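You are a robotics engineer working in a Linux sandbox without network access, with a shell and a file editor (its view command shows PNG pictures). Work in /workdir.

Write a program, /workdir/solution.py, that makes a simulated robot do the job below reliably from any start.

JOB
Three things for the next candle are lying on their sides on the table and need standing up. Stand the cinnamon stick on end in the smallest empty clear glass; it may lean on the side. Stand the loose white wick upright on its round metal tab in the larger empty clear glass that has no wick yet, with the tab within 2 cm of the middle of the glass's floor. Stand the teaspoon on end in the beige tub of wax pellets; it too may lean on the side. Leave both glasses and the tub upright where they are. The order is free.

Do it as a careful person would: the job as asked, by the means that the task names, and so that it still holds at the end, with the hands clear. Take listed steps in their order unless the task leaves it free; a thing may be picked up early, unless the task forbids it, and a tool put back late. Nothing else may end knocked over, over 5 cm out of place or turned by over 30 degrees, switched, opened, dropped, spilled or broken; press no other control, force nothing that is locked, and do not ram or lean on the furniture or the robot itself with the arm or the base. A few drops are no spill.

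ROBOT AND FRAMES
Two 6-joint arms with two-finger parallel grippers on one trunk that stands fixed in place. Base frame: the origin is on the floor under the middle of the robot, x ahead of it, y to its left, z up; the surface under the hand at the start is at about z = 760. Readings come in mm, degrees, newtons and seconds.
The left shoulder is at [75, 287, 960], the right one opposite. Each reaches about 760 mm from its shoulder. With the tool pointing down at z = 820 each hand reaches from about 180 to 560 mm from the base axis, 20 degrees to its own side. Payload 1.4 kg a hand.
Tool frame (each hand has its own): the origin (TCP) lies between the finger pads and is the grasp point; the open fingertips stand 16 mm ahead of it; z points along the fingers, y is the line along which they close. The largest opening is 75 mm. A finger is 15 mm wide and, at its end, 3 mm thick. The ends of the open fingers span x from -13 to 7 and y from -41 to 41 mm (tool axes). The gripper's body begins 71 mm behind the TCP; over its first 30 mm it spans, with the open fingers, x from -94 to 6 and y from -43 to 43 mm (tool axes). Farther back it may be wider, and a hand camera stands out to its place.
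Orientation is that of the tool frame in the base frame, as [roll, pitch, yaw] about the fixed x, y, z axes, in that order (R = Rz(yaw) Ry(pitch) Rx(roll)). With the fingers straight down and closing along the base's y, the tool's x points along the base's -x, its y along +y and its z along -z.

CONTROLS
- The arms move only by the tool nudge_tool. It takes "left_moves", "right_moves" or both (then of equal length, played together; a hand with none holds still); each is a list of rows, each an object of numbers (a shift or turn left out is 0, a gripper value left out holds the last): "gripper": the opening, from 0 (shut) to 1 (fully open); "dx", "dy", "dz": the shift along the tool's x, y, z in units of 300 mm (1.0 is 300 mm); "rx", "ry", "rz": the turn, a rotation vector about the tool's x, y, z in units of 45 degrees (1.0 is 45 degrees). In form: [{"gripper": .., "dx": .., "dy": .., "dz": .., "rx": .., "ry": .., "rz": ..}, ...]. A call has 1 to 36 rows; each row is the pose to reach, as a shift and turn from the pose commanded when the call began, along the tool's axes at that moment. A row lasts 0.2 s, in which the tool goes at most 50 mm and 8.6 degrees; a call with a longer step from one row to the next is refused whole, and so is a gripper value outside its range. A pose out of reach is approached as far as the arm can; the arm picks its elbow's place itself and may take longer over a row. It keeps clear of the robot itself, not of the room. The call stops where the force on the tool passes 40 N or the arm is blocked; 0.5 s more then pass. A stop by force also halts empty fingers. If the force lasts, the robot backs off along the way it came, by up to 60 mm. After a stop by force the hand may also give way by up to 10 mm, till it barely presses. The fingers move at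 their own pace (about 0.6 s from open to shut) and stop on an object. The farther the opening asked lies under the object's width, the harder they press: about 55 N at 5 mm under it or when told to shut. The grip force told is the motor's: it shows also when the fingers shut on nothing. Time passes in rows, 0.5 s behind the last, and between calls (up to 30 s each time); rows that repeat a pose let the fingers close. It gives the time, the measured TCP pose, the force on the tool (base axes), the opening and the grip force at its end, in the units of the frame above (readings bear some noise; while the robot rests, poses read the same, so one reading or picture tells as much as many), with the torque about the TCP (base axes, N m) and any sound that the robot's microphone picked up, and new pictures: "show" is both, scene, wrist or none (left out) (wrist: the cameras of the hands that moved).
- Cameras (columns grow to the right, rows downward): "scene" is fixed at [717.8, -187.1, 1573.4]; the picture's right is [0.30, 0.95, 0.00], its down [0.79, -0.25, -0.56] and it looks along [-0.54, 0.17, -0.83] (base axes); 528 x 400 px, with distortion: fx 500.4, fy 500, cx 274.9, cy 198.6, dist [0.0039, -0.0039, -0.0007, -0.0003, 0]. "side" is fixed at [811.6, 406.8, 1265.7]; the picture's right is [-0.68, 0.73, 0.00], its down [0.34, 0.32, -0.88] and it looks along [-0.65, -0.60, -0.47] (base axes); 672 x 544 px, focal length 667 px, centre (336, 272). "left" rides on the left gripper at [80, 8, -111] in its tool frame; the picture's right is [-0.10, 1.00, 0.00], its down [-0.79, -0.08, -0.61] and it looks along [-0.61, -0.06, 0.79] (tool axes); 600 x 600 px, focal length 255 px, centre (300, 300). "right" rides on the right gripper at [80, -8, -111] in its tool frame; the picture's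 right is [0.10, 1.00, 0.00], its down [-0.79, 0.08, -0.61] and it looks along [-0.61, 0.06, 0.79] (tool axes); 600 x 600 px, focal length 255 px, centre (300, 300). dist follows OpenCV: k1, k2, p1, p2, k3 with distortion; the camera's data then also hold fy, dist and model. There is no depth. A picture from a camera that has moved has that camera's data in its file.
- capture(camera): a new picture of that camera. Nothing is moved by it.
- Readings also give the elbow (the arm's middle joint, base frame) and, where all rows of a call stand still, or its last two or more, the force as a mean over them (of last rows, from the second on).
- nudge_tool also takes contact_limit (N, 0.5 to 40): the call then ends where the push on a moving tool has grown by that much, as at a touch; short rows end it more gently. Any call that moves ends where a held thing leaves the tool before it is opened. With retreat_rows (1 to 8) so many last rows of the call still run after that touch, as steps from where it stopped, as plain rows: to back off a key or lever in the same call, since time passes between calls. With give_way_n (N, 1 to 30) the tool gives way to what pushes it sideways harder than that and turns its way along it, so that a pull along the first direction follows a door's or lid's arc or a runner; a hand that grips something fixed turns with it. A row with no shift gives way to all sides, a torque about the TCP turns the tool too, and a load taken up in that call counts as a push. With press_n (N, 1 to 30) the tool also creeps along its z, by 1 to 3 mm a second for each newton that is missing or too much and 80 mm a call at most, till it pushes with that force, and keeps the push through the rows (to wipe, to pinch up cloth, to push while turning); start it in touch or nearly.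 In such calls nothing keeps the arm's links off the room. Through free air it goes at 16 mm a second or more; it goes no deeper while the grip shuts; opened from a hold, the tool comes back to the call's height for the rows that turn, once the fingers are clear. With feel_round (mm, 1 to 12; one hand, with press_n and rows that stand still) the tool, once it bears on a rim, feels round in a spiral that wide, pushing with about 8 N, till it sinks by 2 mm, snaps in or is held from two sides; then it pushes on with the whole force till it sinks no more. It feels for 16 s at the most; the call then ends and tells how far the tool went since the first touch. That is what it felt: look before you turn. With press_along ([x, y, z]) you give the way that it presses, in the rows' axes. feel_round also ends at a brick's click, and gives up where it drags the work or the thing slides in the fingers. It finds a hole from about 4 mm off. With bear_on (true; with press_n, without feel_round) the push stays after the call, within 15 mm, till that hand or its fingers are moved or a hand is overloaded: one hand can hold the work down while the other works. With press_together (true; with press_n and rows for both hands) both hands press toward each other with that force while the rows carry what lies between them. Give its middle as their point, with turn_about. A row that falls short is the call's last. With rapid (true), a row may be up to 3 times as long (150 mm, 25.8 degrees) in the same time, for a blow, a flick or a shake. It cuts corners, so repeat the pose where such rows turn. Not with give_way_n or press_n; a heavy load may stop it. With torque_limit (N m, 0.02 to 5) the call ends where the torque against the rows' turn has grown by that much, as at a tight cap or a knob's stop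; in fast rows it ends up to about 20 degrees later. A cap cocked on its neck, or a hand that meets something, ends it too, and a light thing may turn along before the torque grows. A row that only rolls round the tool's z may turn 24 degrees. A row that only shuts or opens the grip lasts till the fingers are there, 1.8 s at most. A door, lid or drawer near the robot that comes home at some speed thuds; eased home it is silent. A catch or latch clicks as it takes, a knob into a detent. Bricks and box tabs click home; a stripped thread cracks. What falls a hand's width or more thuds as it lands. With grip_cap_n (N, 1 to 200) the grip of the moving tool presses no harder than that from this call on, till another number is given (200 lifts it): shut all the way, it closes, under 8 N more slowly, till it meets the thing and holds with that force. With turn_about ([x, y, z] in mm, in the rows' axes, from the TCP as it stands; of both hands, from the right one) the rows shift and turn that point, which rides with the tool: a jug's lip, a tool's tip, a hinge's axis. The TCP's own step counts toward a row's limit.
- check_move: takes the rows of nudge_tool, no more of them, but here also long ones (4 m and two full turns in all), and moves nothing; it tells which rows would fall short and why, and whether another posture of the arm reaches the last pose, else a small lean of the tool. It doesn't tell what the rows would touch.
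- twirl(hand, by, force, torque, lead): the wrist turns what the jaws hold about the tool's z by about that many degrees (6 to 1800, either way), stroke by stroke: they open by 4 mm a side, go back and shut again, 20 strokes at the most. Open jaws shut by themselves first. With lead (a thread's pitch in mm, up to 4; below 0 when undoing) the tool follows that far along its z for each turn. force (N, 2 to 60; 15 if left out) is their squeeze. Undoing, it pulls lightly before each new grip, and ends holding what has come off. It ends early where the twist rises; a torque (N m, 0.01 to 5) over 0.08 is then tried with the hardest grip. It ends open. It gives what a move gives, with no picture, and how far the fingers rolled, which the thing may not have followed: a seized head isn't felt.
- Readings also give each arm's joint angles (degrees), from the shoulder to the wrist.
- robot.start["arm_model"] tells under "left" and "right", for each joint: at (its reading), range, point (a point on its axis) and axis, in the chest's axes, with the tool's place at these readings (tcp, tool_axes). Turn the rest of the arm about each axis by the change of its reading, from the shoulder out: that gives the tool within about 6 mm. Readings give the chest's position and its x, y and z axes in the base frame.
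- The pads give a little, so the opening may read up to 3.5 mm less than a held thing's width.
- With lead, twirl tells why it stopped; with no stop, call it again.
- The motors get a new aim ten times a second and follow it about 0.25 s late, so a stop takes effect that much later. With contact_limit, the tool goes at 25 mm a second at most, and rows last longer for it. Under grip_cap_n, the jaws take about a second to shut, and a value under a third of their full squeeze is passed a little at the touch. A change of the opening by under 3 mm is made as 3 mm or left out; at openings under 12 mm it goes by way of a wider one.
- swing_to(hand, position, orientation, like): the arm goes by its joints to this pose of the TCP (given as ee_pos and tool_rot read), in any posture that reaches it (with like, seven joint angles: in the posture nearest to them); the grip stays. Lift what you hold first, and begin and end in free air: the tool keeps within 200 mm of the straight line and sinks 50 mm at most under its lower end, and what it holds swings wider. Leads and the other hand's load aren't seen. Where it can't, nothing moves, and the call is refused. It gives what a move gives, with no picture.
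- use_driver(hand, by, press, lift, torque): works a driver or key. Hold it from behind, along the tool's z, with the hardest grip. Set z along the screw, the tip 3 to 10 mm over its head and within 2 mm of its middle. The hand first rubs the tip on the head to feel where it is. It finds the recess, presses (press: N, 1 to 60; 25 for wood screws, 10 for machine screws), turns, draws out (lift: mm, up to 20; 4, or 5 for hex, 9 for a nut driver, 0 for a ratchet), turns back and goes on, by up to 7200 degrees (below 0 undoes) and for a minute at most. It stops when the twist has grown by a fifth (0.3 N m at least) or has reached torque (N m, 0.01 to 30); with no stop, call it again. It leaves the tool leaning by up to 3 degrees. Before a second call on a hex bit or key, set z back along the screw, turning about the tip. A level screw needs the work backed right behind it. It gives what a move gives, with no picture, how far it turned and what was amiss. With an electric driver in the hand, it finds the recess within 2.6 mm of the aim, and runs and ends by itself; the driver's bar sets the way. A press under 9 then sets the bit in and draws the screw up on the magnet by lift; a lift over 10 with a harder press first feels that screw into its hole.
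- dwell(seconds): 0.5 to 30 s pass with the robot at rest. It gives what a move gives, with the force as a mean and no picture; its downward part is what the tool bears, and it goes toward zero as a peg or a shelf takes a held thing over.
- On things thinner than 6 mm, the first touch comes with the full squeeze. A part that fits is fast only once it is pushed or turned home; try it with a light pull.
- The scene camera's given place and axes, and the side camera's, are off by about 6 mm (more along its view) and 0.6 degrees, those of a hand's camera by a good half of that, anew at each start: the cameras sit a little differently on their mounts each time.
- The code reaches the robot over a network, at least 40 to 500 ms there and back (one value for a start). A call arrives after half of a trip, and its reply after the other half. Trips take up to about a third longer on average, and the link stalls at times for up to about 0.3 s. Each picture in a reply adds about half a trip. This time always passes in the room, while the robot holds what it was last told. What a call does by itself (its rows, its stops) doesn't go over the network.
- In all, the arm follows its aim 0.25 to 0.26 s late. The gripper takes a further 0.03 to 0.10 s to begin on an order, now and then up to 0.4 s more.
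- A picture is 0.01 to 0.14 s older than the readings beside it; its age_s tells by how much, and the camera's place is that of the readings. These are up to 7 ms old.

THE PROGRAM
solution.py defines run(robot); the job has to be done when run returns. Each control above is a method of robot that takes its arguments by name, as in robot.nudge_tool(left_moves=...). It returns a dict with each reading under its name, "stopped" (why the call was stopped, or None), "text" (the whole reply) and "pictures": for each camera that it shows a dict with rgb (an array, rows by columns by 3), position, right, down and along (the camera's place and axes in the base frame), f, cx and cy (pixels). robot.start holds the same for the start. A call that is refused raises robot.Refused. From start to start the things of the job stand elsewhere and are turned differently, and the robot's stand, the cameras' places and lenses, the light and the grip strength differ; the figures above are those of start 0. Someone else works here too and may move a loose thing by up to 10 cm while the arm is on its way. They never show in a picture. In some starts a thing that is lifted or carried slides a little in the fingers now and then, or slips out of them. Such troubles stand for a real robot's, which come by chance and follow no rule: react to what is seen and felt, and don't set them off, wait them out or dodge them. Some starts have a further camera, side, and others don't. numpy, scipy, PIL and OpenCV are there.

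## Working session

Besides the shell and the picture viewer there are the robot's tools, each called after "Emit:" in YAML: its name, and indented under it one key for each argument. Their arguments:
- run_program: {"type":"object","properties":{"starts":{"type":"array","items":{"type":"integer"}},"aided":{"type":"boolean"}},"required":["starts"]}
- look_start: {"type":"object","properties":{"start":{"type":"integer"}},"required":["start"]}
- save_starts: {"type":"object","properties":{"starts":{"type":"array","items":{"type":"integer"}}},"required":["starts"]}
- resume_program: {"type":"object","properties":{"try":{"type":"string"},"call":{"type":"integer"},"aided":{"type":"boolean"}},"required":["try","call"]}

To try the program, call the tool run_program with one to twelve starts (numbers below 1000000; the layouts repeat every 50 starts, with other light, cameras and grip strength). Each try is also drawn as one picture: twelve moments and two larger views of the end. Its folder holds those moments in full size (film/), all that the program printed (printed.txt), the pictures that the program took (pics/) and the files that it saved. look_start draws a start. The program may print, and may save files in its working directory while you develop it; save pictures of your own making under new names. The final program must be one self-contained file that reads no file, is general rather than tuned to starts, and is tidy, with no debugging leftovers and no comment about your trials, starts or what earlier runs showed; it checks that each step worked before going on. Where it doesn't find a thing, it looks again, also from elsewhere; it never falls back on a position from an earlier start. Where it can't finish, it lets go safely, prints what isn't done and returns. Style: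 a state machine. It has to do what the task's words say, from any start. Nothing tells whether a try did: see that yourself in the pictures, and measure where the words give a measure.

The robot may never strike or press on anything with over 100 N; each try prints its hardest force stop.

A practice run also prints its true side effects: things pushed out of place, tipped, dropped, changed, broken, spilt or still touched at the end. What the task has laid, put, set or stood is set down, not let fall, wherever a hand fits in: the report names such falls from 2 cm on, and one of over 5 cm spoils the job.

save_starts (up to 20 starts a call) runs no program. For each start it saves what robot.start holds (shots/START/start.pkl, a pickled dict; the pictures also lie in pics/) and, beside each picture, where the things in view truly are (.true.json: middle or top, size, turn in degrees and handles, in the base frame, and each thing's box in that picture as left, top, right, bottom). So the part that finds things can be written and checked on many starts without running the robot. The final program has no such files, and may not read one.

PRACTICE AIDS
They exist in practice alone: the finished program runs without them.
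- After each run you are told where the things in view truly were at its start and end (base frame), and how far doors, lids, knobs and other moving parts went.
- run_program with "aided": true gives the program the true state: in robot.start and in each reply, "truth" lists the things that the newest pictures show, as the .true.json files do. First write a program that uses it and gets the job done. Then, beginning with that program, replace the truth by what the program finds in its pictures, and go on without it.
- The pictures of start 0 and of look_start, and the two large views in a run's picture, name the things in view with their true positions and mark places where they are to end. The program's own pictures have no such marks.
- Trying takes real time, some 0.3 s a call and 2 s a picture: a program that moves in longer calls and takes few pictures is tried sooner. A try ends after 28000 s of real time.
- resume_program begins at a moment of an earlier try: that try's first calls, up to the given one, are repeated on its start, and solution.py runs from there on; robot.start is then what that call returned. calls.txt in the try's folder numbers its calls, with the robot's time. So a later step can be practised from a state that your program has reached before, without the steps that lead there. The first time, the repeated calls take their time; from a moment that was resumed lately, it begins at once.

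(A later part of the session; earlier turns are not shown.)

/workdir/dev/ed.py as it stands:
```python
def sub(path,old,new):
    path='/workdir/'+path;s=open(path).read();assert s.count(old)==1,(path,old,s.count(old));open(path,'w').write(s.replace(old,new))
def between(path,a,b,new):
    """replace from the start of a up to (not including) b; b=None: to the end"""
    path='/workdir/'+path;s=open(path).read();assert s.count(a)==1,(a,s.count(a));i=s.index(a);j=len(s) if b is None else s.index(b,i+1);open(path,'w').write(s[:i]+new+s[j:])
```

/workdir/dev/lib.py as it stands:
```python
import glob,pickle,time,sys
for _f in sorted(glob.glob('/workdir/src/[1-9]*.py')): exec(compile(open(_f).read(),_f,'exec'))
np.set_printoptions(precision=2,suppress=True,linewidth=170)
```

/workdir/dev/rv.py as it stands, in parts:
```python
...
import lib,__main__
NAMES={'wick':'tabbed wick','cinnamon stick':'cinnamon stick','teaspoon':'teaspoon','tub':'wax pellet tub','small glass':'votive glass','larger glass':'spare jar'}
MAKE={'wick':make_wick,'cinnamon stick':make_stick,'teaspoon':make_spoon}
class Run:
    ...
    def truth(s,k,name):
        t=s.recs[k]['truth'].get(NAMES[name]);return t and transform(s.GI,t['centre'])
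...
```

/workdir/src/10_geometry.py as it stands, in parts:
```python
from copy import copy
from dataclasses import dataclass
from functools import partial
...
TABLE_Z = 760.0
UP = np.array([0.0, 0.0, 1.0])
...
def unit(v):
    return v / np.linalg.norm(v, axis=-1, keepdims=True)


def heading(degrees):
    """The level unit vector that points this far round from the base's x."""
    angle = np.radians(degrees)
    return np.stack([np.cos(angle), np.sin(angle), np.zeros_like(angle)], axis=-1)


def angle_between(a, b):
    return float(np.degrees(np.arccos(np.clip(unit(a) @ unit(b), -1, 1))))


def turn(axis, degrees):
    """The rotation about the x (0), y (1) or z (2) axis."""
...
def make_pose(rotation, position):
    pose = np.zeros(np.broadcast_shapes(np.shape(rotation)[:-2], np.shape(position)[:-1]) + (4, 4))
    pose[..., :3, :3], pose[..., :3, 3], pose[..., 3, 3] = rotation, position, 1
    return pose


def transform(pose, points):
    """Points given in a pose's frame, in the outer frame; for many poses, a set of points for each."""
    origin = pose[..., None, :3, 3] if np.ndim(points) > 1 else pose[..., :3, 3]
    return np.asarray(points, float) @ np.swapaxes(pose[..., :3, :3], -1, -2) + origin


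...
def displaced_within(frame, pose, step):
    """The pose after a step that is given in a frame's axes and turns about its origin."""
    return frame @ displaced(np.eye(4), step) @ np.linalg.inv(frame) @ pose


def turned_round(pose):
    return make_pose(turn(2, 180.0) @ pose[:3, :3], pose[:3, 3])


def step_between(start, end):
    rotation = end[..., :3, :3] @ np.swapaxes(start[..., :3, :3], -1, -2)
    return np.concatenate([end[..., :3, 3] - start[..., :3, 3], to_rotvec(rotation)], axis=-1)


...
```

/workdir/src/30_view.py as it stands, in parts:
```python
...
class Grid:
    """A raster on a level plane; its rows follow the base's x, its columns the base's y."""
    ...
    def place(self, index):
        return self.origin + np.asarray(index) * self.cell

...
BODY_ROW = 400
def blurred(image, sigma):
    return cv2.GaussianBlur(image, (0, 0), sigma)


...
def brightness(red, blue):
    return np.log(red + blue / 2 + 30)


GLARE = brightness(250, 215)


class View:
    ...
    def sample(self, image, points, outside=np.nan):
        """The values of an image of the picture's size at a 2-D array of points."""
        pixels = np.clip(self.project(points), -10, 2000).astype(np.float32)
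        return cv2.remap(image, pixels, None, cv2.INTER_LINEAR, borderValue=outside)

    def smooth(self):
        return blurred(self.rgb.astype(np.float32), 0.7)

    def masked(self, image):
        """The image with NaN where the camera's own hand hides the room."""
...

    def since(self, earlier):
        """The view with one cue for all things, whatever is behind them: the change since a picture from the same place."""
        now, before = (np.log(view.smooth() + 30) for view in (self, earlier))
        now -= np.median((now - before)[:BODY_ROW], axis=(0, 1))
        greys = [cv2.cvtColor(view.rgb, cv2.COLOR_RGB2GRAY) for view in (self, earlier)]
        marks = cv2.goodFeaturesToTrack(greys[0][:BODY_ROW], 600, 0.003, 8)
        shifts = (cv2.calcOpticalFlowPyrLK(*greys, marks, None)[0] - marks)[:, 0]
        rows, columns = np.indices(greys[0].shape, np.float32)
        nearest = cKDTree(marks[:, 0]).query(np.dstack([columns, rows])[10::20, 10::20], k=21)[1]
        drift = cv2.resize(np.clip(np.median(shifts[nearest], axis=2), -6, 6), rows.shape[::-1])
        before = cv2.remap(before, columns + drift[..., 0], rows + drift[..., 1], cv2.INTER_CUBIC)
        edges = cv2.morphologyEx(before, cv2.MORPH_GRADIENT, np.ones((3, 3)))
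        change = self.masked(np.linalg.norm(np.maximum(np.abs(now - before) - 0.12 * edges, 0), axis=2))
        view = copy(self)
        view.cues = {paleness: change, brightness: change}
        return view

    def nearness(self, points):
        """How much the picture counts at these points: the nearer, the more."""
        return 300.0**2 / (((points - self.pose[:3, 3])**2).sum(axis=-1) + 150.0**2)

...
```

View /tmp/m.png

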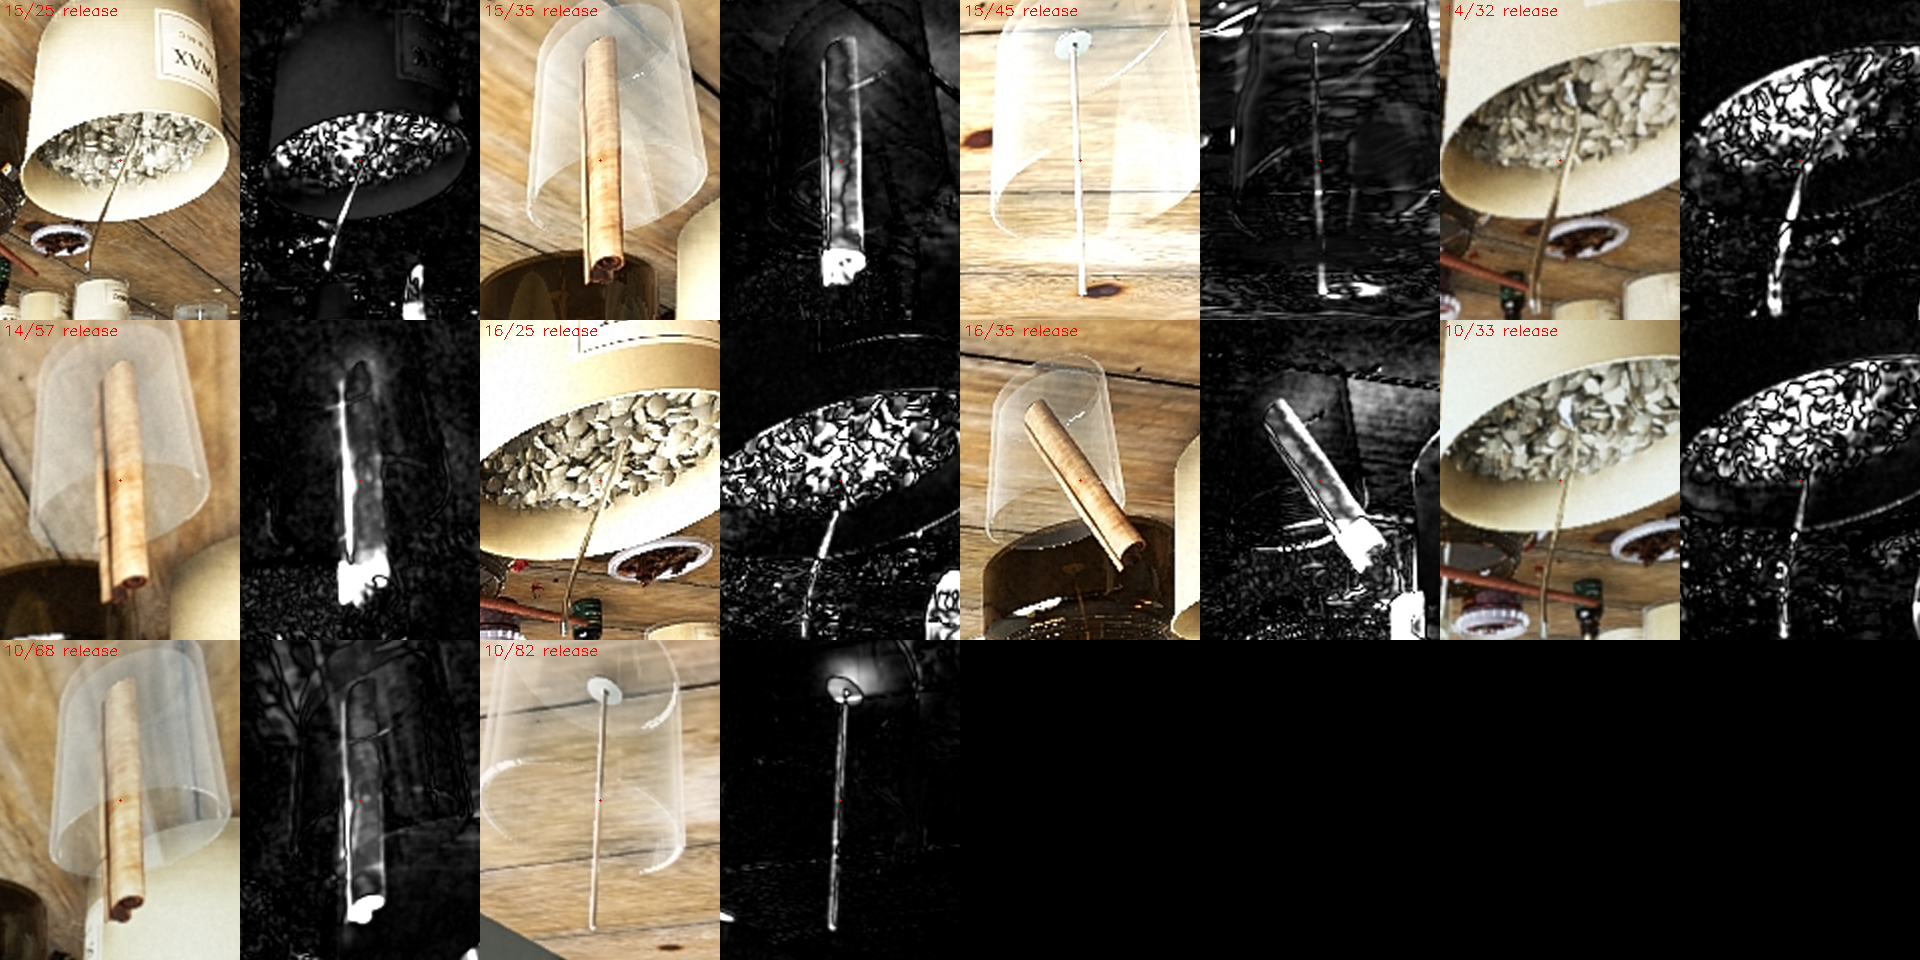

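```bash
cd /workdir && python3 - <<'E'
import sys;sys.path.insert(0,'dev')
from ed import *
between('src/30_view.py','    def since(','    def nearness','''    def compare_with(self, earlier):
        """Makes the cue that shows a thing before any background: the change since a picture from nearly the same place."""
        now, before = (np.log(view.smooth() + 30) for view in (self, earlier))
        now -= np.median((now - before)[:BODY_ROW], axis=(0, 1))
        greys = [cv2.cvtColor(view.rgb, cv2.COLOR_RGB2GRAY) for view in (self, earlier)]
        marks = cv2.goodFeaturesToTrack(greys[0][:BODY_ROW], 600, 0.003, 8)
        shifts = (cv2.calcOpticalFlowPyrLK(*greys, marks, None)[0] - marks)[:, 0]
        rows, columns = np.indices(greys[0].shape, np.float32)
        nearest = cKDTree(marks[:, 0]).query(np.dstack([columns, rows])[10::20, 10::20], k=min(21, len(marks)))[1]
        drift = cv2.resize(np.clip(np.median(shifts[nearest], axis=2), -6, 6), rows.shape[::-1])
        before = cv2.remap(before, columns + drift[..., 0], rows + drift[..., 1], cv2.INTER_CUBIC)
        edges = cv2.morphologyEx(before, cv2.MORPH_GRADIENT, np.ones((3, 3)))
        self.cues[CHANGE] = self.masked(np.linalg.norm(np.maximum(np.abs(now - before) - 0.12 * edges, 0), axis=2))

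''')
sub('src/30_view.py','GLARE = brightness(250, 215)\n','GLARE = brightness(250, 215)\nCHANGE = "change"\n')
sub('src/10_geometry.py','from copy import copy\n','')
E
cat > src/45_things.py <<'E'


# ---------------------------------------------------------------- finding things

MOVED_AT_MOST = 130.0


def score_of(found):
    return found[0]


def search(score, poses, spread, move=displaced):
    """The highest score and its pose, from refining the best few of some rough poses by steps of about this spread."""
    def refine(pose):
        generator, reach = np.random.default_rng(0), np.array(spread, float)
        for _ in range(8):
            steps = generator.normal(size=(90, 6)) * reach
            steps[0] = 0
            best = steps[np.argsort(-score(move(pose, steps)))[:6]]
            pose, reach = move(pose, best[:3].mean(axis=0)), np.maximum(best.std(axis=0), 0.65 * reach)
        return float(score(pose[None])[0]), pose

    poses = np.array(poses)
    scores = np.concatenate([score(part) for part in np.array_split(poses, 1 + len(poses) // 2000)])
    return max(map(refine, poses[np.argsort(-scores)[:8]]), key=score_of)


class Look:
    """How a thing shows in pictures: by pairs of probes, where a cue is higher on the thing than beside it.

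    A probe is a point (x, y, z) of the thing's frame and a step aside from there, across both its x axis
    and the line of sight, which leads to the outline of a round part.
    """

    def __init__(self, cue, contrast, pairs):
        self.cue, self.contrast, self.pairs = cue, contrast, np.array(pairs, float)

    def votes(self, poses, view):
        """For each pose and pair, how well the picture agrees, from -1 to 1; NaN where it cannot tell."""
        probes = self.pairs.reshape(-1, 4)
        aside = np.cross(view.pose[:3, 3] - poses[:, :3, 3], poses[:, :3, 0])
        distance = np.linalg.norm(aside, axis=1, keepdims=True)
        aside *= np.copysign(1, (aside * poses[:, :3, 1]).sum(axis=1, keepdims=True))
        slope = probes[:, 3] / np.sqrt(np.maximum(distance**2 - probes[:, 3]**2, 1))
        values = view.sample(view.cue(self.cue), transform(poses, probes[:, :3]) + slope[..., None] * aside[:, None])
        return np.tanh((values[:, ::2] - values[:, 1::2]) / self.contrast)

    def likeness(self, poses, views):
        """For each pose, how well the pictures show the thing there, from -1 to 1."""
        total, weight = 0.0, 0.1
        for view in views:
            votes, nearness = self.votes(poses, view), view.nearness(poses[:, :3, 3])
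            total += nearness * np.nan_to_num(votes).mean(axis=1)
            weight += nearness * np.sqrt(np.isfinite(votes).mean(axis=1))
        return total / weight

    def up_to(self, x):
        """The look of the part on the near side of x."""
        return Look(self.cue, self.contrast, self.pairs[self.pairs[:, 0, 0] <= x])


class Thing:
    """Something on the table. Its x axis runs toward the end that it is to stand on."""

    def __init__(self, name, look, convincing, rest):
        self.name, self.look, self.convincing, self.rest = name, look, convincing, rest
        self.pose, self.seen = None, False

    def resting(self, x, y, yaw):
        """Its pose as it lies or stands on the table."""
        return make_pose(turn(2, yaw), np.stack([x, y, np.full_like(x, TABLE_Z)], axis=-1)) @ self.rest

    def sweep(self, views, area, z, yaws):
        """Rough resting poses within an area, from the pictures' mean as laid on the level z."""
        cue, weight, points = 0.0, 0.1, area.points(z)
        for view in views:
            flat = view.sample(view.cue(self.look.cue), points)
            nearness = (view.nearness(points) * np.isfinite(flat)).astype(np.float32)
            flat = np.nan_to_num(flat) * nearness
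            cue += flat - nearness * blurred(flat, 15) / (blurred(nearness, 15) + 1e-4)
            weight += nearness
        padded = np.pad(blurred(cue / weight / self.look.contrast, 0.8), 90)
        phases = [[np.ascontiguousarray(padded[i::2, j::2]) for j in (0, 1)] for i in (0, 1)]
        rows, columns = area.x[::2, ::2].shape
        scores = np.zeros((len(yaws), rows, columns), np.float32)
        for score, yaw in zip(scores, yaws):
            pairs = transform(self.resting(90.0, 90.0, yaw), self.look.pairs[..., :3] + self.look.pairs[..., 3:] * [0, 1, 0])
            for pair in pairs[np.abs(pairs[:, 0, 2] - z) < 7, :, :2].round().astype(int):
                on, beside = (phases[i % 2][j % 2][i // 2:i // 2 + rows, j // 2:j // 2 + columns] for i, j in pair)
                score += np.clip(on - beside, -1, 1)
        poses, best = [], scores.max(axis=0)
        for _ in range(4):
            i, j = np.unravel_index(best.argmax(), best.shape)
            cv2.circle(best, (int(j), int(i)), 12, -np.inf, -1)
            poses.append(self.resting(*area.place((2 * i, 2 * j)), yaws[scores[:, i, j].argmax()]))
        return poses

    def accept(self, likeness, pose):
        """Takes over a pose that was found, if the pictures show the thing there well enough."""
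        self.seen = likeness > self.convincing
        if self.seen:
            self.pose = pose
        return self.seen

    def track(self, views):
        """Finds it anew where it rested or was moved to; False if the pictures do not show it."""
        surroundings = Grid(*((middle - MOVED_AT_MOST, middle + MOVED_AT_MOST) for middle in self.pose[:2, 3]))
        return self.accept(*self.find(views, surroundings, self.pose))


class Vessel(Thing):
    """A round, open container, told by its rim, its foot and its two sides."""

    def __init__(self, name, contrast, rim_radius, foot_radius, height, floor, filling=0):
        self.radius, self.top, self.floor, self.filling = rim_radius, TABLE_Z + height, TABLE_Z + floor, filling
        pairs = []
        for y, z, _ in heading(np.arange(0, 360, 12.0)):
            for level, radius, step in (height, rim_radius - 1.2, 3.7), (height, rim_radius - 1.2, -4.3), (2, foot_radius - 2, 5):
                pairs.append([(-level, r * y, r * z, 0) for r in (radius, radius + step)])
        for level, radius in zip(np.linspace(6, height - 10, 12), np.linspace(foot_radius, rim_radius, 12)):
            pairs += [[(-level, 0, 0, sign * r) for r in (radius - 2, radius + 3)] for sign in (-1, 1)]
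        super().__init__(name, Look(paleness, contrast, pairs), 0.2, make_pose(turn(1, 90), [0, 0, 0]))

    def find(self, views, area, known=None):
        """Its likeness and its likeliest pose within an area."""
        poses = self.sweep(views, area, self.top, [0]) + ([] if known is None else [known])
        return search(partial(self.look.likeness, views=views), poses, [2, 2, 0, 0, 0, 0])

    def cylinders(self):
        return [(*self.pose[:2, 3], self.radius, self.top)]

    def gaps(self, points, wider=0.0, top=None):
        aside = np.linalg.norm(points[..., :2] - self.pose[:2, 3], axis=-1) - self.radius - wider
        return np.hypot(np.maximum(aside, 0), np.maximum(points[..., 2] - (top or self.top), 0))


class Rod(Thing):
    """A long thing that is to be stood on end in a vessel."""

    def __init__(self, name, look, outline, rest, length, radii, width, pinch, vessel, leans=True, reversible=False):
        super().__init__(name, look, 0.45, rest)
        self.outline = Look(CHANGE, 0.07, outline)
        self.length, self.width, self.vessel, self.leans, self.reversible = length, width, vessel, leans, reversible
        self.pinch = pinch - length / 2
        self.spine = np.linspace(-0.5, 0.5, 9)[:, None] * [length - 6, 0, 0]
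        self.radii = np.interp(np.arange(9), np.linspace(0, 8, len(radii)), radii)
        self.stands, self.tries = False, 0

    def lies(self):
        return abs(self.pose[2, 0]) < 0.3

    def is_in_place(self):
        """Whether its pose is as the job asks: on end in its vessel and, unless it may lean, upright in the middle."""
        foot = transform(self.pose, [self.length / 2, 0, 0])
        tilt, offset = angle_between(self.pose[:3, 0], -UP), np.linalg.norm(foot[:2] - self.vessel.pose[:2, 3])
        if self.leans:
            return tilt < 45 and offset < self.vessel.radius and foot[2] < self.vessel.top - 30
        return tilt < 8 and offset < 16 and foot[2] < self.vessel.floor + 10

    def equivalents(self):
        """The poses that differ from its own only by a symmetry, and so offer other grips."""
        if not self.lies():
            return [self.pose @ make_pose(turn(0, roll), [0, 0, 0]) for roll in np.arange(0.0, 360, 20)]
        return [self.pose, turned_round(self.pose)][:1 + self.reversible]

    def upright(self, bearing):
        """Its pose as it stands in the middle of its vessel, turned toward a bearing."""
        middle = np.append(self.vessel.pose[:2, 3], self.vessel.floor + self.length / 2)
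        return make_pose(turn(2, bearing) @ turn(1, 90) @ turn(0, 180), middle)

    def likeness(self, poses, views, up_to=np.inf):
        """How well the pictures show it at each pose: by its outline in those that tell a change, else by its look."""
        kinds = [(look, [view for view in views if (CHANGE in view.cues) == (look is self.outline)])
                 for look in (self.look, self.outline)]
        return sum(len(shown) * look.up_to(up_to).likeness(poses, shown) for look, shown in kinds if shown) / len(views)

    def find(self, views, area, known=None):
        """Its likeness and its likeliest lying pose within an area; in doubt it points the way that it is known to."""
        def score(poses):
            return self.likeness(poses, views) - (0 if known is None else 0.2 * (poses[:, :3, 0] @ known[:3, 0] < 0))

        poses = self.sweep(views, area, TABLE_Z + self.rest[2, 3] + 1, np.arange(0, 360, 3.0))
        return search(score, poses + [turned_round(pose) for pose in poses], [2, 2, 0, 0, 0, 1.5])

    def find_in_hand(self, views, tool, hold):
        """Its likeness and pose between the fingers, where it may have slid and turned since it was as hold says."""
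        def score(poses):
            moved = transform(poses, self.spine[::8]) - transform(tool @ hold, self.spine[::8])
            return self.likeness(poses, views) - 0.004 * np.linalg.norm(moved, axis=(1, 2))

        slide = partial(displaced_within, tool @ make_pose(np.eye(3), PINCH_POINT))
        steps = np.random.default_rng(0).normal(size=(4000, 6)) * [5, 0, 4, 0, 10, 0] * np.linspace(0, 1.5, 4000)[:, None]
        return search(score, slide(tool @ hold, steps), [1.5, 0, 1, 0, 1, 0], slide)

    def find_in(self, vessel, views):
        """Its likeness and pose with its foot in a vessel; in doubt it is upright in the middle."""
        def score(poses):
            ends = transform(poses, self.spine[::8])[..., :2] - vessel.pose[:2, 3]
            return self.likeness(poses, views, self.length / 2 - vessel.filling) - 0.001 * np.linalg.norm(ends, axis=(1, 2))

        generator, count = np.random.default_rng(0), 24000
        feet = heading(generator.uniform(0, 360, count)) * (vessel.radius - self.radii[-1]) * generator.uniform(size=(count, 1))
        feet[:, 2] = generator.uniform(0, 0.8 * vessel.filling, count)
        at_rim = heading(generator.uniform(0, 360, count)) * (vessel.radius - self.radii[2]) + (vessel.top - vessel.floor) * UP
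        axes = at_rim - feet
        axes[:, :2] *= generator.choice([0.05, 0.3, 0.6, 1, 1, 1], (count, 1))
        axes = unit(axes)
        across = unit(np.cross(axes, heading(generator.uniform(0, 360, count))))
        middles = np.append(vessel.pose[:2, 3], vessel.floor) + feet + axes * self.length / 2
        return search(score, make_pose(np.stack([-axes, across, np.cross(across, axes)], axis=-1), middles), [1.5, 1.5, 0.5, 1, 1, 2])

    def balls(self, pose):
        return np.column_stack([transform(pose, self.spine), self.radii])

    def cylinders(self):
        return [(x, y, radius, z + 8) for x, y, z, radius in self.balls(self.pose)]

    def gaps(self, points):
        if self.stands and self.leans:
            return self.vessel.gaps(points, wider=8, top=self.vessel.floor + self.length + self.vessel.filling / 3)
        balls = self.balls(self.pose)
        return (np.linalg.norm(points[..., None, :] - balls[:, :3], axis=-1) - balls[:, 3]).min(axis=-1)


def make_wick():
    """A white string with a round metal tab at its foot; it has to stand freely in the larger glass."""
    pairs = [((x, 0, 0, 0), (x, 0, 0, side)) for x in np.linspace(-58, 50, 16) for side in (-3.5, 3.5)]
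    pairs += [((-58.5 + step, 0, 0, 0), (-61.5 - step, 0, 0, 0)) for step in (0, 0.5, 1.5, 3, 6)]
    pairs += [((58 - step, 0, 0, 0), (66 + step, 0, 0, 0)) for step in (0, 2, 5)]
    pairs += [((60, 0, 0, side), (60, 0, 0, 2 * side + np.sign(side))) for side in (-5.5, -4, 4, 5.5)]
    return Rod("wick", Look(paleness, 0.06, pairs), pairs, make_pose(turn(1, -3.3), [0, 0, 5.0]), length=120, radii=(2, 2, 2, 7),
               width=3, pinch=12, vessel=Vessel("larger glass", 0.03, 39, 36.5, 82, 7), leans=False)


def make_stick():
    """Two light rolls of bark with a dark groove between them."""
    outline, groove = [], []
    for sign in (-1, 1):
        for x in np.linspace(-38, 38, 9):
            outline.append(((x, 5 * sign, 0, 2 * sign), (x, 5 * sign, 0, 6.5 * sign)))
            groove.append(((x, 5 * sign, 3, 0), (x, 0, 3, 0)))
        outline += [((40 * sign, y, 1, 0), (46 * sign, y, 1, 0)) for y in (-6, -4, 4, 6)]
    return Rod("cinnamon stick", Look(brightness, 0.25, outline + groove), outline, make_pose(np.eye(3), [0, 0, 5.0]), length=84,
               radii=(10, 10), width=19, pinch=10, vessel=Vessel("small glass", 0.03, 27, 22.5, 62, 7), reversible=True)


def make_spoon():
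    """A steel handle, arched toward an oval bowl that is to stand in the pellets."""
    pairs = [((x, 0, z, 0), (x, 0, z, side)) for side in (-7.5, 7.5)
             for x, z in zip(np.linspace(-65, 15, 10), (-5, -4, -3, -2, 0, 2, 3, 4, 5, 4))]
    pairs += [((-68 + step, 0, -5, 0), (-72 - step, 0, -5, 0)) for step in (0, 1, 3)]
    rim = [((47 + 20 * x, 11.5 * y, 2, 0), (47 + 27 * x, 18 * y, 2, 0)) for x, y, _ in heading(np.linspace(-150, 150, 15))]
    bowl = [((x, 0, -2, 0), (x, 0, -2, side)) for x in (32, 42, 52, 62) for side in (-17, 17)]
    return Rod("teaspoon", Look(paleness, 0.12, pairs + rim), pairs + bowl + rim[6:9], make_pose(np.eye(3), [0, 0, 7.0]), length=140,
               radii=(6, 6, 6, 15, 10), width=9, pinch=20, vessel=Vessel("tub", 0.06, 57, 50, 88, 4, filling=58))
E
cat > dev/t20.py <<'E'
"""in-hand and in-vessel fits on the watcher's pictures"""
from rv import *
g=np.random.default_rng(1);only=sys.argv[1]
for name in sys.argv[2:]:
    R=Run(name);h0=None
    for k,r in R.recs.items():
        if r['state']=='grasp': r['h0']=h0=r['hold']
        r['h0']=h0
    for k,b in pairs(R):
        r=R.recs[k]
        if only!='all' and only not in r['rod']: continue
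        v=R.view(k);v.compare_with(R.view(b));rod=MAKE[r['rod']]();rod.vessel.pose=r['known'][rod.vessel.name];c=R.truth(k,r['rod']);t=r['truth'].get(NAMES[r['rod']])
        if c is None: continue
        if r['state']=='release':
            t0=time.time();l,P=rod.find_in(rod.vessel,[v]);rod.pose=P
            e=R.view(b);e.compare_with(R.view(b+2));l0=rod.find_in(rod.vessel,[e])[0];del e.cues[CHANGE]
            print(name[-2:],k,r['rod'][:5],'IN',f'{l:.2f} (empty {l0:.2f})',(P[:3,3]-c).round(0),f"tilt {angle_between(P[:3,0],-UP):.0f} true {t['tilt']}",rod.is_in_place(),f'{time.time()-t0:.1f}s');continue
        T=r['tool'];out=[]
        for st in ([0]*6,[6,0,3,0,8,0],[-6,0,-2,0,-10,0]):
            h=displaced_within(make_pose(np.eye(3),PINCH_POINT),r['h0'],np.array(st,float));l,P=rod.find_in_hand([v],T,h)
            e=T[:3,:3].T@(P[:3,3]-c);ax=r['h0'][:3,0];out.append(f"{l:.2f} al{e@ax:5.1f} ac{e@np.cross(ax,[0,1,0]):5.1f} rot{step_between(r['h0'],np.linalg.inv(T)@P)[4]:5.1f}")
        print(name[-2:],k,r['rod'][:5],r['state'],' | '.join(out))
E
python3 dev/t20.py all 011_start15 011_start14 011_start16 011_start10
```

```text
15 22 teasp align 0.73 al  2.8 ac  0.4 rot  0.9 | 0.70 al  2.8 ac  0.4 rot  1.0 | 0.66 al  1.7 ac  1.7 rot -1.2
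15 24 teasp lower 0.76 al  0.3 ac -0.5 rot  0.9 | 0.76 al  9.4 ac -1.1 rot -0.5 | 0.68 al  4.4 ac -0.1 rot  0.7
15 25 teasp IN 0.80 (empty 0.81) [-25. -39.   4.] tilt 40 true 80 True 0.3s
15 32 cinna align 0.91 al  5.2 ac  0.5 rot  0.2 | 0.89 al  5.3 ac  0.1 rot  0.8 | 0.89 al -3.5 ac  2.4 rot -2.7
15 34 cinna lower 0.89 al  2.6 ac  0.2 rot  1.1 | 0.87 al  3.4 ac  0.3 rot  2.0 | 0.84 al  2.5 ac  0.3 rot  1.1
15 35 cinna IN 0.88 (empty 0.28) [-3. -3. -1.] tilt 3 true 90 True 0.3s
15 42 wick align 0.67 al -0.4 ac  0.1 rot -1.6 | 0.61 al -0.4 ac  0.1 rot -1.7 | 0.62 al -0.4 ac  0.1 rot -1.7
15 44 wick lower 0.79 al -0.1 ac  1.0 rot -0.6 | 0.73 al -0.0 ac  1.1 rot -0.6 | 0.73 al -0.1 ac  1.1 rot -0.7
15 45 wick IN 0.72 (empty 0.55) [-5. -3.  1.] tilt 3 true 0 True 0.4s
14 24 teasp align 0.74 al  0.3 ac  0.9 rot  0.9 | 0.71 al  4.5 ac  0.7 rot  0.7 | 0.65 al  0.4 ac  0.9 rot  0.9
14 26 teasp lower 0.82 al -0.6 ac  1.0 rot  0.6 | 0.77 al -0.5 ac  1.0 rot  0.6 | 0.74 al -0.6 ac  1.0 rot  0.6
14 29 teasp align 0.72 al  5.8 ac -0.1 rot  1.0 | 0.71 al  5.8 ac -0.3 rot  1.3 | 0.64 al  5.0 ac  0.0 rot  0.4
14 31 teasp lower 0.78 al -2.3 ac  2.5 rot -1.5 | 0.72 al  6.5 ac -0.5 rot  2.7 | 0.72 al -2.4 ac  2.5 rot -1.6
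14 32 teasp IN 0.89 (empty 0.81) [ 2. -5. -0.] tilt 2 true 85 True 0.3s
14 43 cinna align 0.88 al -2.5 ac  3.1 rot -6.8 | 0.84 al  5.2 ac  2.3 rot -8.9 | 0.89 al -2.5 ac  3.1 rot -6.9
14 46 cinna align 0.86 al -3.6 ac  1.9 rot -9.6 | 0.83 al -1.7 ac  0.7 rot -2.4 | 0.89 al-10.4 ac -0.3 rot-13.8
14 48 cinna lower 0.81 al -0.2 ac  1.1 rot -1.0 | 0.79 al -0.2 ac  1.1 rot -1.0 | 0.74 al-12.1 ac -0.6 rot -5.0
14 51 cinna align 0.90 al -2.9 ac  0.2 rot -4.1 | 0.86 al  6.6 ac  0.5 rot -3.0 | 0.91 al -9.4 ac  0.7 rot -9.7
14 54 cinna align 0.91 al -5.8 ac -0.0 rot -3.7 | 0.87 al -5.4 ac  0.1 rot -3.4 | 0.90 al -7.8 ac  0.3 rot -4.2
14 56 cinna lower 0.84 al  4.6 ac  0.6 rot -2.6 | 0.84 al  4.7 ac  0.6 rot -2.5 | 0.83 al-16.5 ac -1.8 rot -5.0
14 57 cinna IN 0.85 (empty 0.25) [-1. -8.  0.] tilt 8 true 90 True 0.3s
16 22 teasp align 0.73 al  1.0 ac -0.2 rot  0.7 | 0.70 al  8.1 ac -0.6 rot  0.5 | 0.64 al  1.1 ac -0.2 rot  0.7
16 24 teasp lower 0.73 al -2.4 ac  0.8 rot -0.8 | 0.73 al 14.7 ac -0.6 rot -0.6 | 0.68 al -1.9 ac  1.4 rot -1.2
16 25 teasp IN 0.82 (empty 0.81) [-36. -50.  12.] tilt 52 true 81 False 0.4s
16 32 cinna align 0.82 al  4.2 ac  0.1 rot  1.6 | 0.80 al  4.2 ac  0.1 rot  1.7 | 0.75 al  3.1 ac  0.9 rot -0.5
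16 34 cinna lower 0.82 al  0.3 ac  0.1 rot  0.5 | 0.78 al  0.3 ac  0.1 rot  0.5 | 0.77 al -0.7 ac  0.2 rot  0.7
16 35 cinna IN 0.87 (empty 0.34) [-1. -3. -1.] tilt 22 true 113 True 0.3s
10 22 teasp align 0.76 al  4.7 ac -1.0 rot -1.9 | 0.71 al  4.9 ac -1.0 rot -1.9 | 0.70 al  4.8 ac -1.0 rot -1.9
10 24 teasp lower 0.72 al  9.7 ac -0.6 rot -1.1 | 0.69 al  9.8 ac -0.6 rot -1.1 | 0.66 al  5.0 ac  0.3 rot -2.6
10 27 teasp align 0.75 al -0.2 ac -0.2 rot -0.3 | 0.68 al -0.2 ac -0.2 rot -0.3 | 0.69 al -0.2 ac -0.2 rot -0.3
10 30 teasp align 0.73 al  3.9 ac -0.5 rot -1.2 | 0.70 al  8.1 ac -0.8 rot -1.3 | 0.67 al  3.7 ac -0.3 rot -1.6
10 32 teasp lower 0.67 al 10.6 ac -0.5 rot -2.5 | 0.68 al  9.4 ac -1.1 rot -0.8 | 0.63 al -1.1 ac  1.4 rot -4.5
10 33 teasp IN 0.89 (empty 0.87) [-8. -8.  4.] tilt 1 true 88 True 0.3s
10 40 cinna align 0.91 al -4.0 ac  0.1 rot  0.7 | 0.90 al  5.3 ac -0.1 rot  0.9 | 0.91 al -7.6 ac  2.7 rot -8.2
10 42 cinna lower 0.69 al  1.5 ac -0.8 rot -7.7 | 0.71 al  6.0 ac  2.1 rot  5.5 | 0.66 al  1.7 ac -0.8 rot -7.6
10 65 cinna align 0.85 al  3.4 ac -0.1 rot -5.3 | 0.83 al  3.6 ac -0.0 rot -5.2 | 0.82 al -7.0 ac -2.0 rot -5.6
10 67 cinna lower 0.69 al -3.3 ac -1.2 rot -6.6 | 0.64 al -3.3 ac -1.2 rot -6.6 | 0.69 al -3.3 ac -1.2 rot -6.7
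10 68 cinna IN 0.87 (empty 0.26) [1. 2. 1.] tilt 2 true 90 True 0.3s
10 79 wick align 0.79 al  1.5 ac  0.3 rot -1.5 | 0.73 al  1.6 ac  0.3 rot -1.5 | 0.72 al  1.5 ac  0.4 rot -1.5
10 81 wick lower 0.76 al  1.1 ac  0.0 rot -0.4 | 0.69 al  1.3 ac -1.1 rot -2.3 | 0.68 al  1.5 ac -1.1 rot -2.2
10 82 wick IN 0.87 (empty 0.25) [-0. -1.  0.] tilt 1 true 1 True 0.4s
```

```bash
cd /workdir && cat > dev/t21.py <<'E'
"""vessel likeness at the right place and the best elsewhere, per kind of view"""
from rv import *
for name in sys.argv[1:]:
    R=Run(name)
    for k,r in R.recs.items():
        if r['state'] not in('carry','align','lower') or (r['state']!='carry' and r['arm']==r['carrier']): continue
        V=MAKE[r['rod']]().vessel;V.pose=r['known'][V.name];out=[]
        for ks in ([k],[k-1],[k,k-1]) if r['state']!='carry' else ([k],):
            vs=[R.view(j) for j in ks];sc=partial(V.look.likeness,views=vs)
            l,P=search(sc,[V.pose],[2,2,0,0,0,0]);area=Grid(*((m-130,m+130) for m in V.pose[:2,3]))
            c=[search(sc,[p],[2,2,0,0,0,0]) for p in V.sweep(vs,area,V.top,[0])];c=[(a,np.linalg.norm(p[:2,3]-V.pose[:2,3])) for a,p in c]
            far=max([x for x in c if x[1]>12],default=(0,0))
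            out.append(f"{l:.2f} d{np.linalg.norm(P[:2,3]-V.pose[:2,3]):.1f} sweep{'Y' if min(x[1] for x in c)<5 else 'N'} false {far[0]:.2f}@{far[1]:3.0f}")
        print(name[-2:],k,V.name[:3],r['state'],' | '.join(out))
E
python3 dev/t21.py 011_start15 011_start14 011_start16 011_start10 | awk '!s[$1$3$4]++'
```

```text
15 20 tub carry 0.49 d0.4 sweepY false 0.10@111
15 22 tub align 0.49 d0.6 sweepY false 0.10@110 | 0.13 d3.1 sweepN false 0.21@109 | 0.34 d0.7 sweepY false 0.15@109
15 24 tub lower 0.50 d1.0 sweepY false 0.13@118 | 0.23 d0.2 sweepY false 0.25@ 45 | 0.36 d0.2 sweepY false 0.15@ 45
15 30 sma carry 0.60 d0.4 sweepY false 0.21@ 53
15 32 sma align 0.60 d0.3 sweepY false 0.25@106 | 0.19 d1.3 sweepY false 0.14@158 | 0.40 d1.0 sweepY false 0.15@156
15 34 sma lower 0.59 d0.3 sweepY false 0.23@107 | 0.17 d7.6 sweepN false 0.20@ 24 | 0.27 d0.3 sweepY false 0.12@ 51
15 40 lar carry 0.59 d0.9 sweepY false 0.20@132
15 42 lar align 0.59 d1.1 sweepY false 0.22@132 | 0.18 d6.1 sweepN false 0.11@113 | 0.32 d1.2 sweepY false 0.15@ 76
15 44 lar lower 0.60 d2.1 sweepY false 0.22@ 35 | 0.14 d3.7 sweepY false 0.19@119 | 0.29 d2.1 sweepY false 0.14@119
14 22 tub carry 0.47 d0.3 sweepY false 0.14@ 78
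14 24 tub align 0.47 d0.2 sweepY false 0.12@ 71 | 0.00 d0.9 sweepN false 0.10@ 85 | 0.47 d0.2 sweepY false 0.15@ 24
14 26 tub lower 0.49 d0.2 sweepY false 0.14@ 23 | 0.17 d3.8 sweepY false 0.18@ 51 | 0.30 d0.1 sweepY false 0.10@ 50
14 41 sma carry 0.57 d0.3 sweepY false 0.29@ 50
14 43 sma align 0.58 d0.3 sweepY false 0.28@ 51 | 0.27 d1.1 sweepY false 0.15@ 44 | 0.43 d1.0 sweepY false 0.16@150
14 48 sma lower 0.57 d0.9 sweepY false 0.19@139 | 0.40 d0.7 sweepY false 0.17@ 98 | 0.47 d0.5 sweepY false 0.14@ 98
16 20 tub carry 0.41 d0.9 sweepY false 0.14@ 60
16 22 tub align 0.41 d0.6 sweepY false 0.11@ 60 | 0.00 d0.9 sweepN false 0.10@155 | 0.41 d0.6 sweepY false 0.09@ 33
16 24 tub lower 0.46 d0.3 sweepY false 0.15@ 60 | 0.19 d7.3 sweepN false 0.21@ 51 | 0.24 d0.8 sweepY false 0.16@ 51
16 30 sma carry 0.65 d0.8 sweepY false 0.28@ 72
16 32 sma align 0.67 d0.6 sweepY false 0.23@ 44 | 0.35 d0.8 sweepY false 0.27@131 | 0.49 d0.6 sweepY false 0.15@ 51
16 34 sma lower 0.65 d1.0 sweepY false 0.23@ 51 | 0.24 d7.7 sweepN false 0.23@ 98 | 0.33 d1.4 sweepY false 0.18@ 98
10 20 tub carry 0.34 d0.5 sweepY false 0.17@ 35
10 22 tub align 0.33 d0.7 sweepY false 0.10@111 | 0.16 d3.8 sweepY false 0.12@114 | 0.23 d1.1 sweepY false 0.14@ 32
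10 24 tub lower 0.34 d1.0 sweepY false 0.15@ 93 | 0.12 d2.7 sweepY false 0.16@ 60 | 0.22 d0.7 sweepY false 0.13@ 48
10 38 sma carry 0.58 d0.7 sweepY false 0.14@119
10 40 sma align 0.58 d0.6 sweepY false 0.14@119 | 0.33 d1.0 sweepY false 0.13@146 | 0.46 d0.9 sweepY false 0.17@ 81
10 42 sma lower 0.55 d0.9 sweepY false 0.22@ 77 | 0.08 d2.7 sweepN false 0.23@ 79 | 0.23 d1.6 sweepY false 0.14@ 35
10 77 lar carry 0.54 d0.4 sweepY false 0.13@101
10 79 lar align 0.54 d0.3 sweepY false 0.12@ 75 | 0.17 d0.8 sweepN false 0.20@120 | 0.41 d0.1 sweepY false 0.16@118
10 81 lar lower 0.55 d0.2 sweepY false 0.16@ 29 | 0.32 d4.2 sweepN false 0.30@ 56 | 0.38 d0.6 sweepY false 0.24@ 56
```

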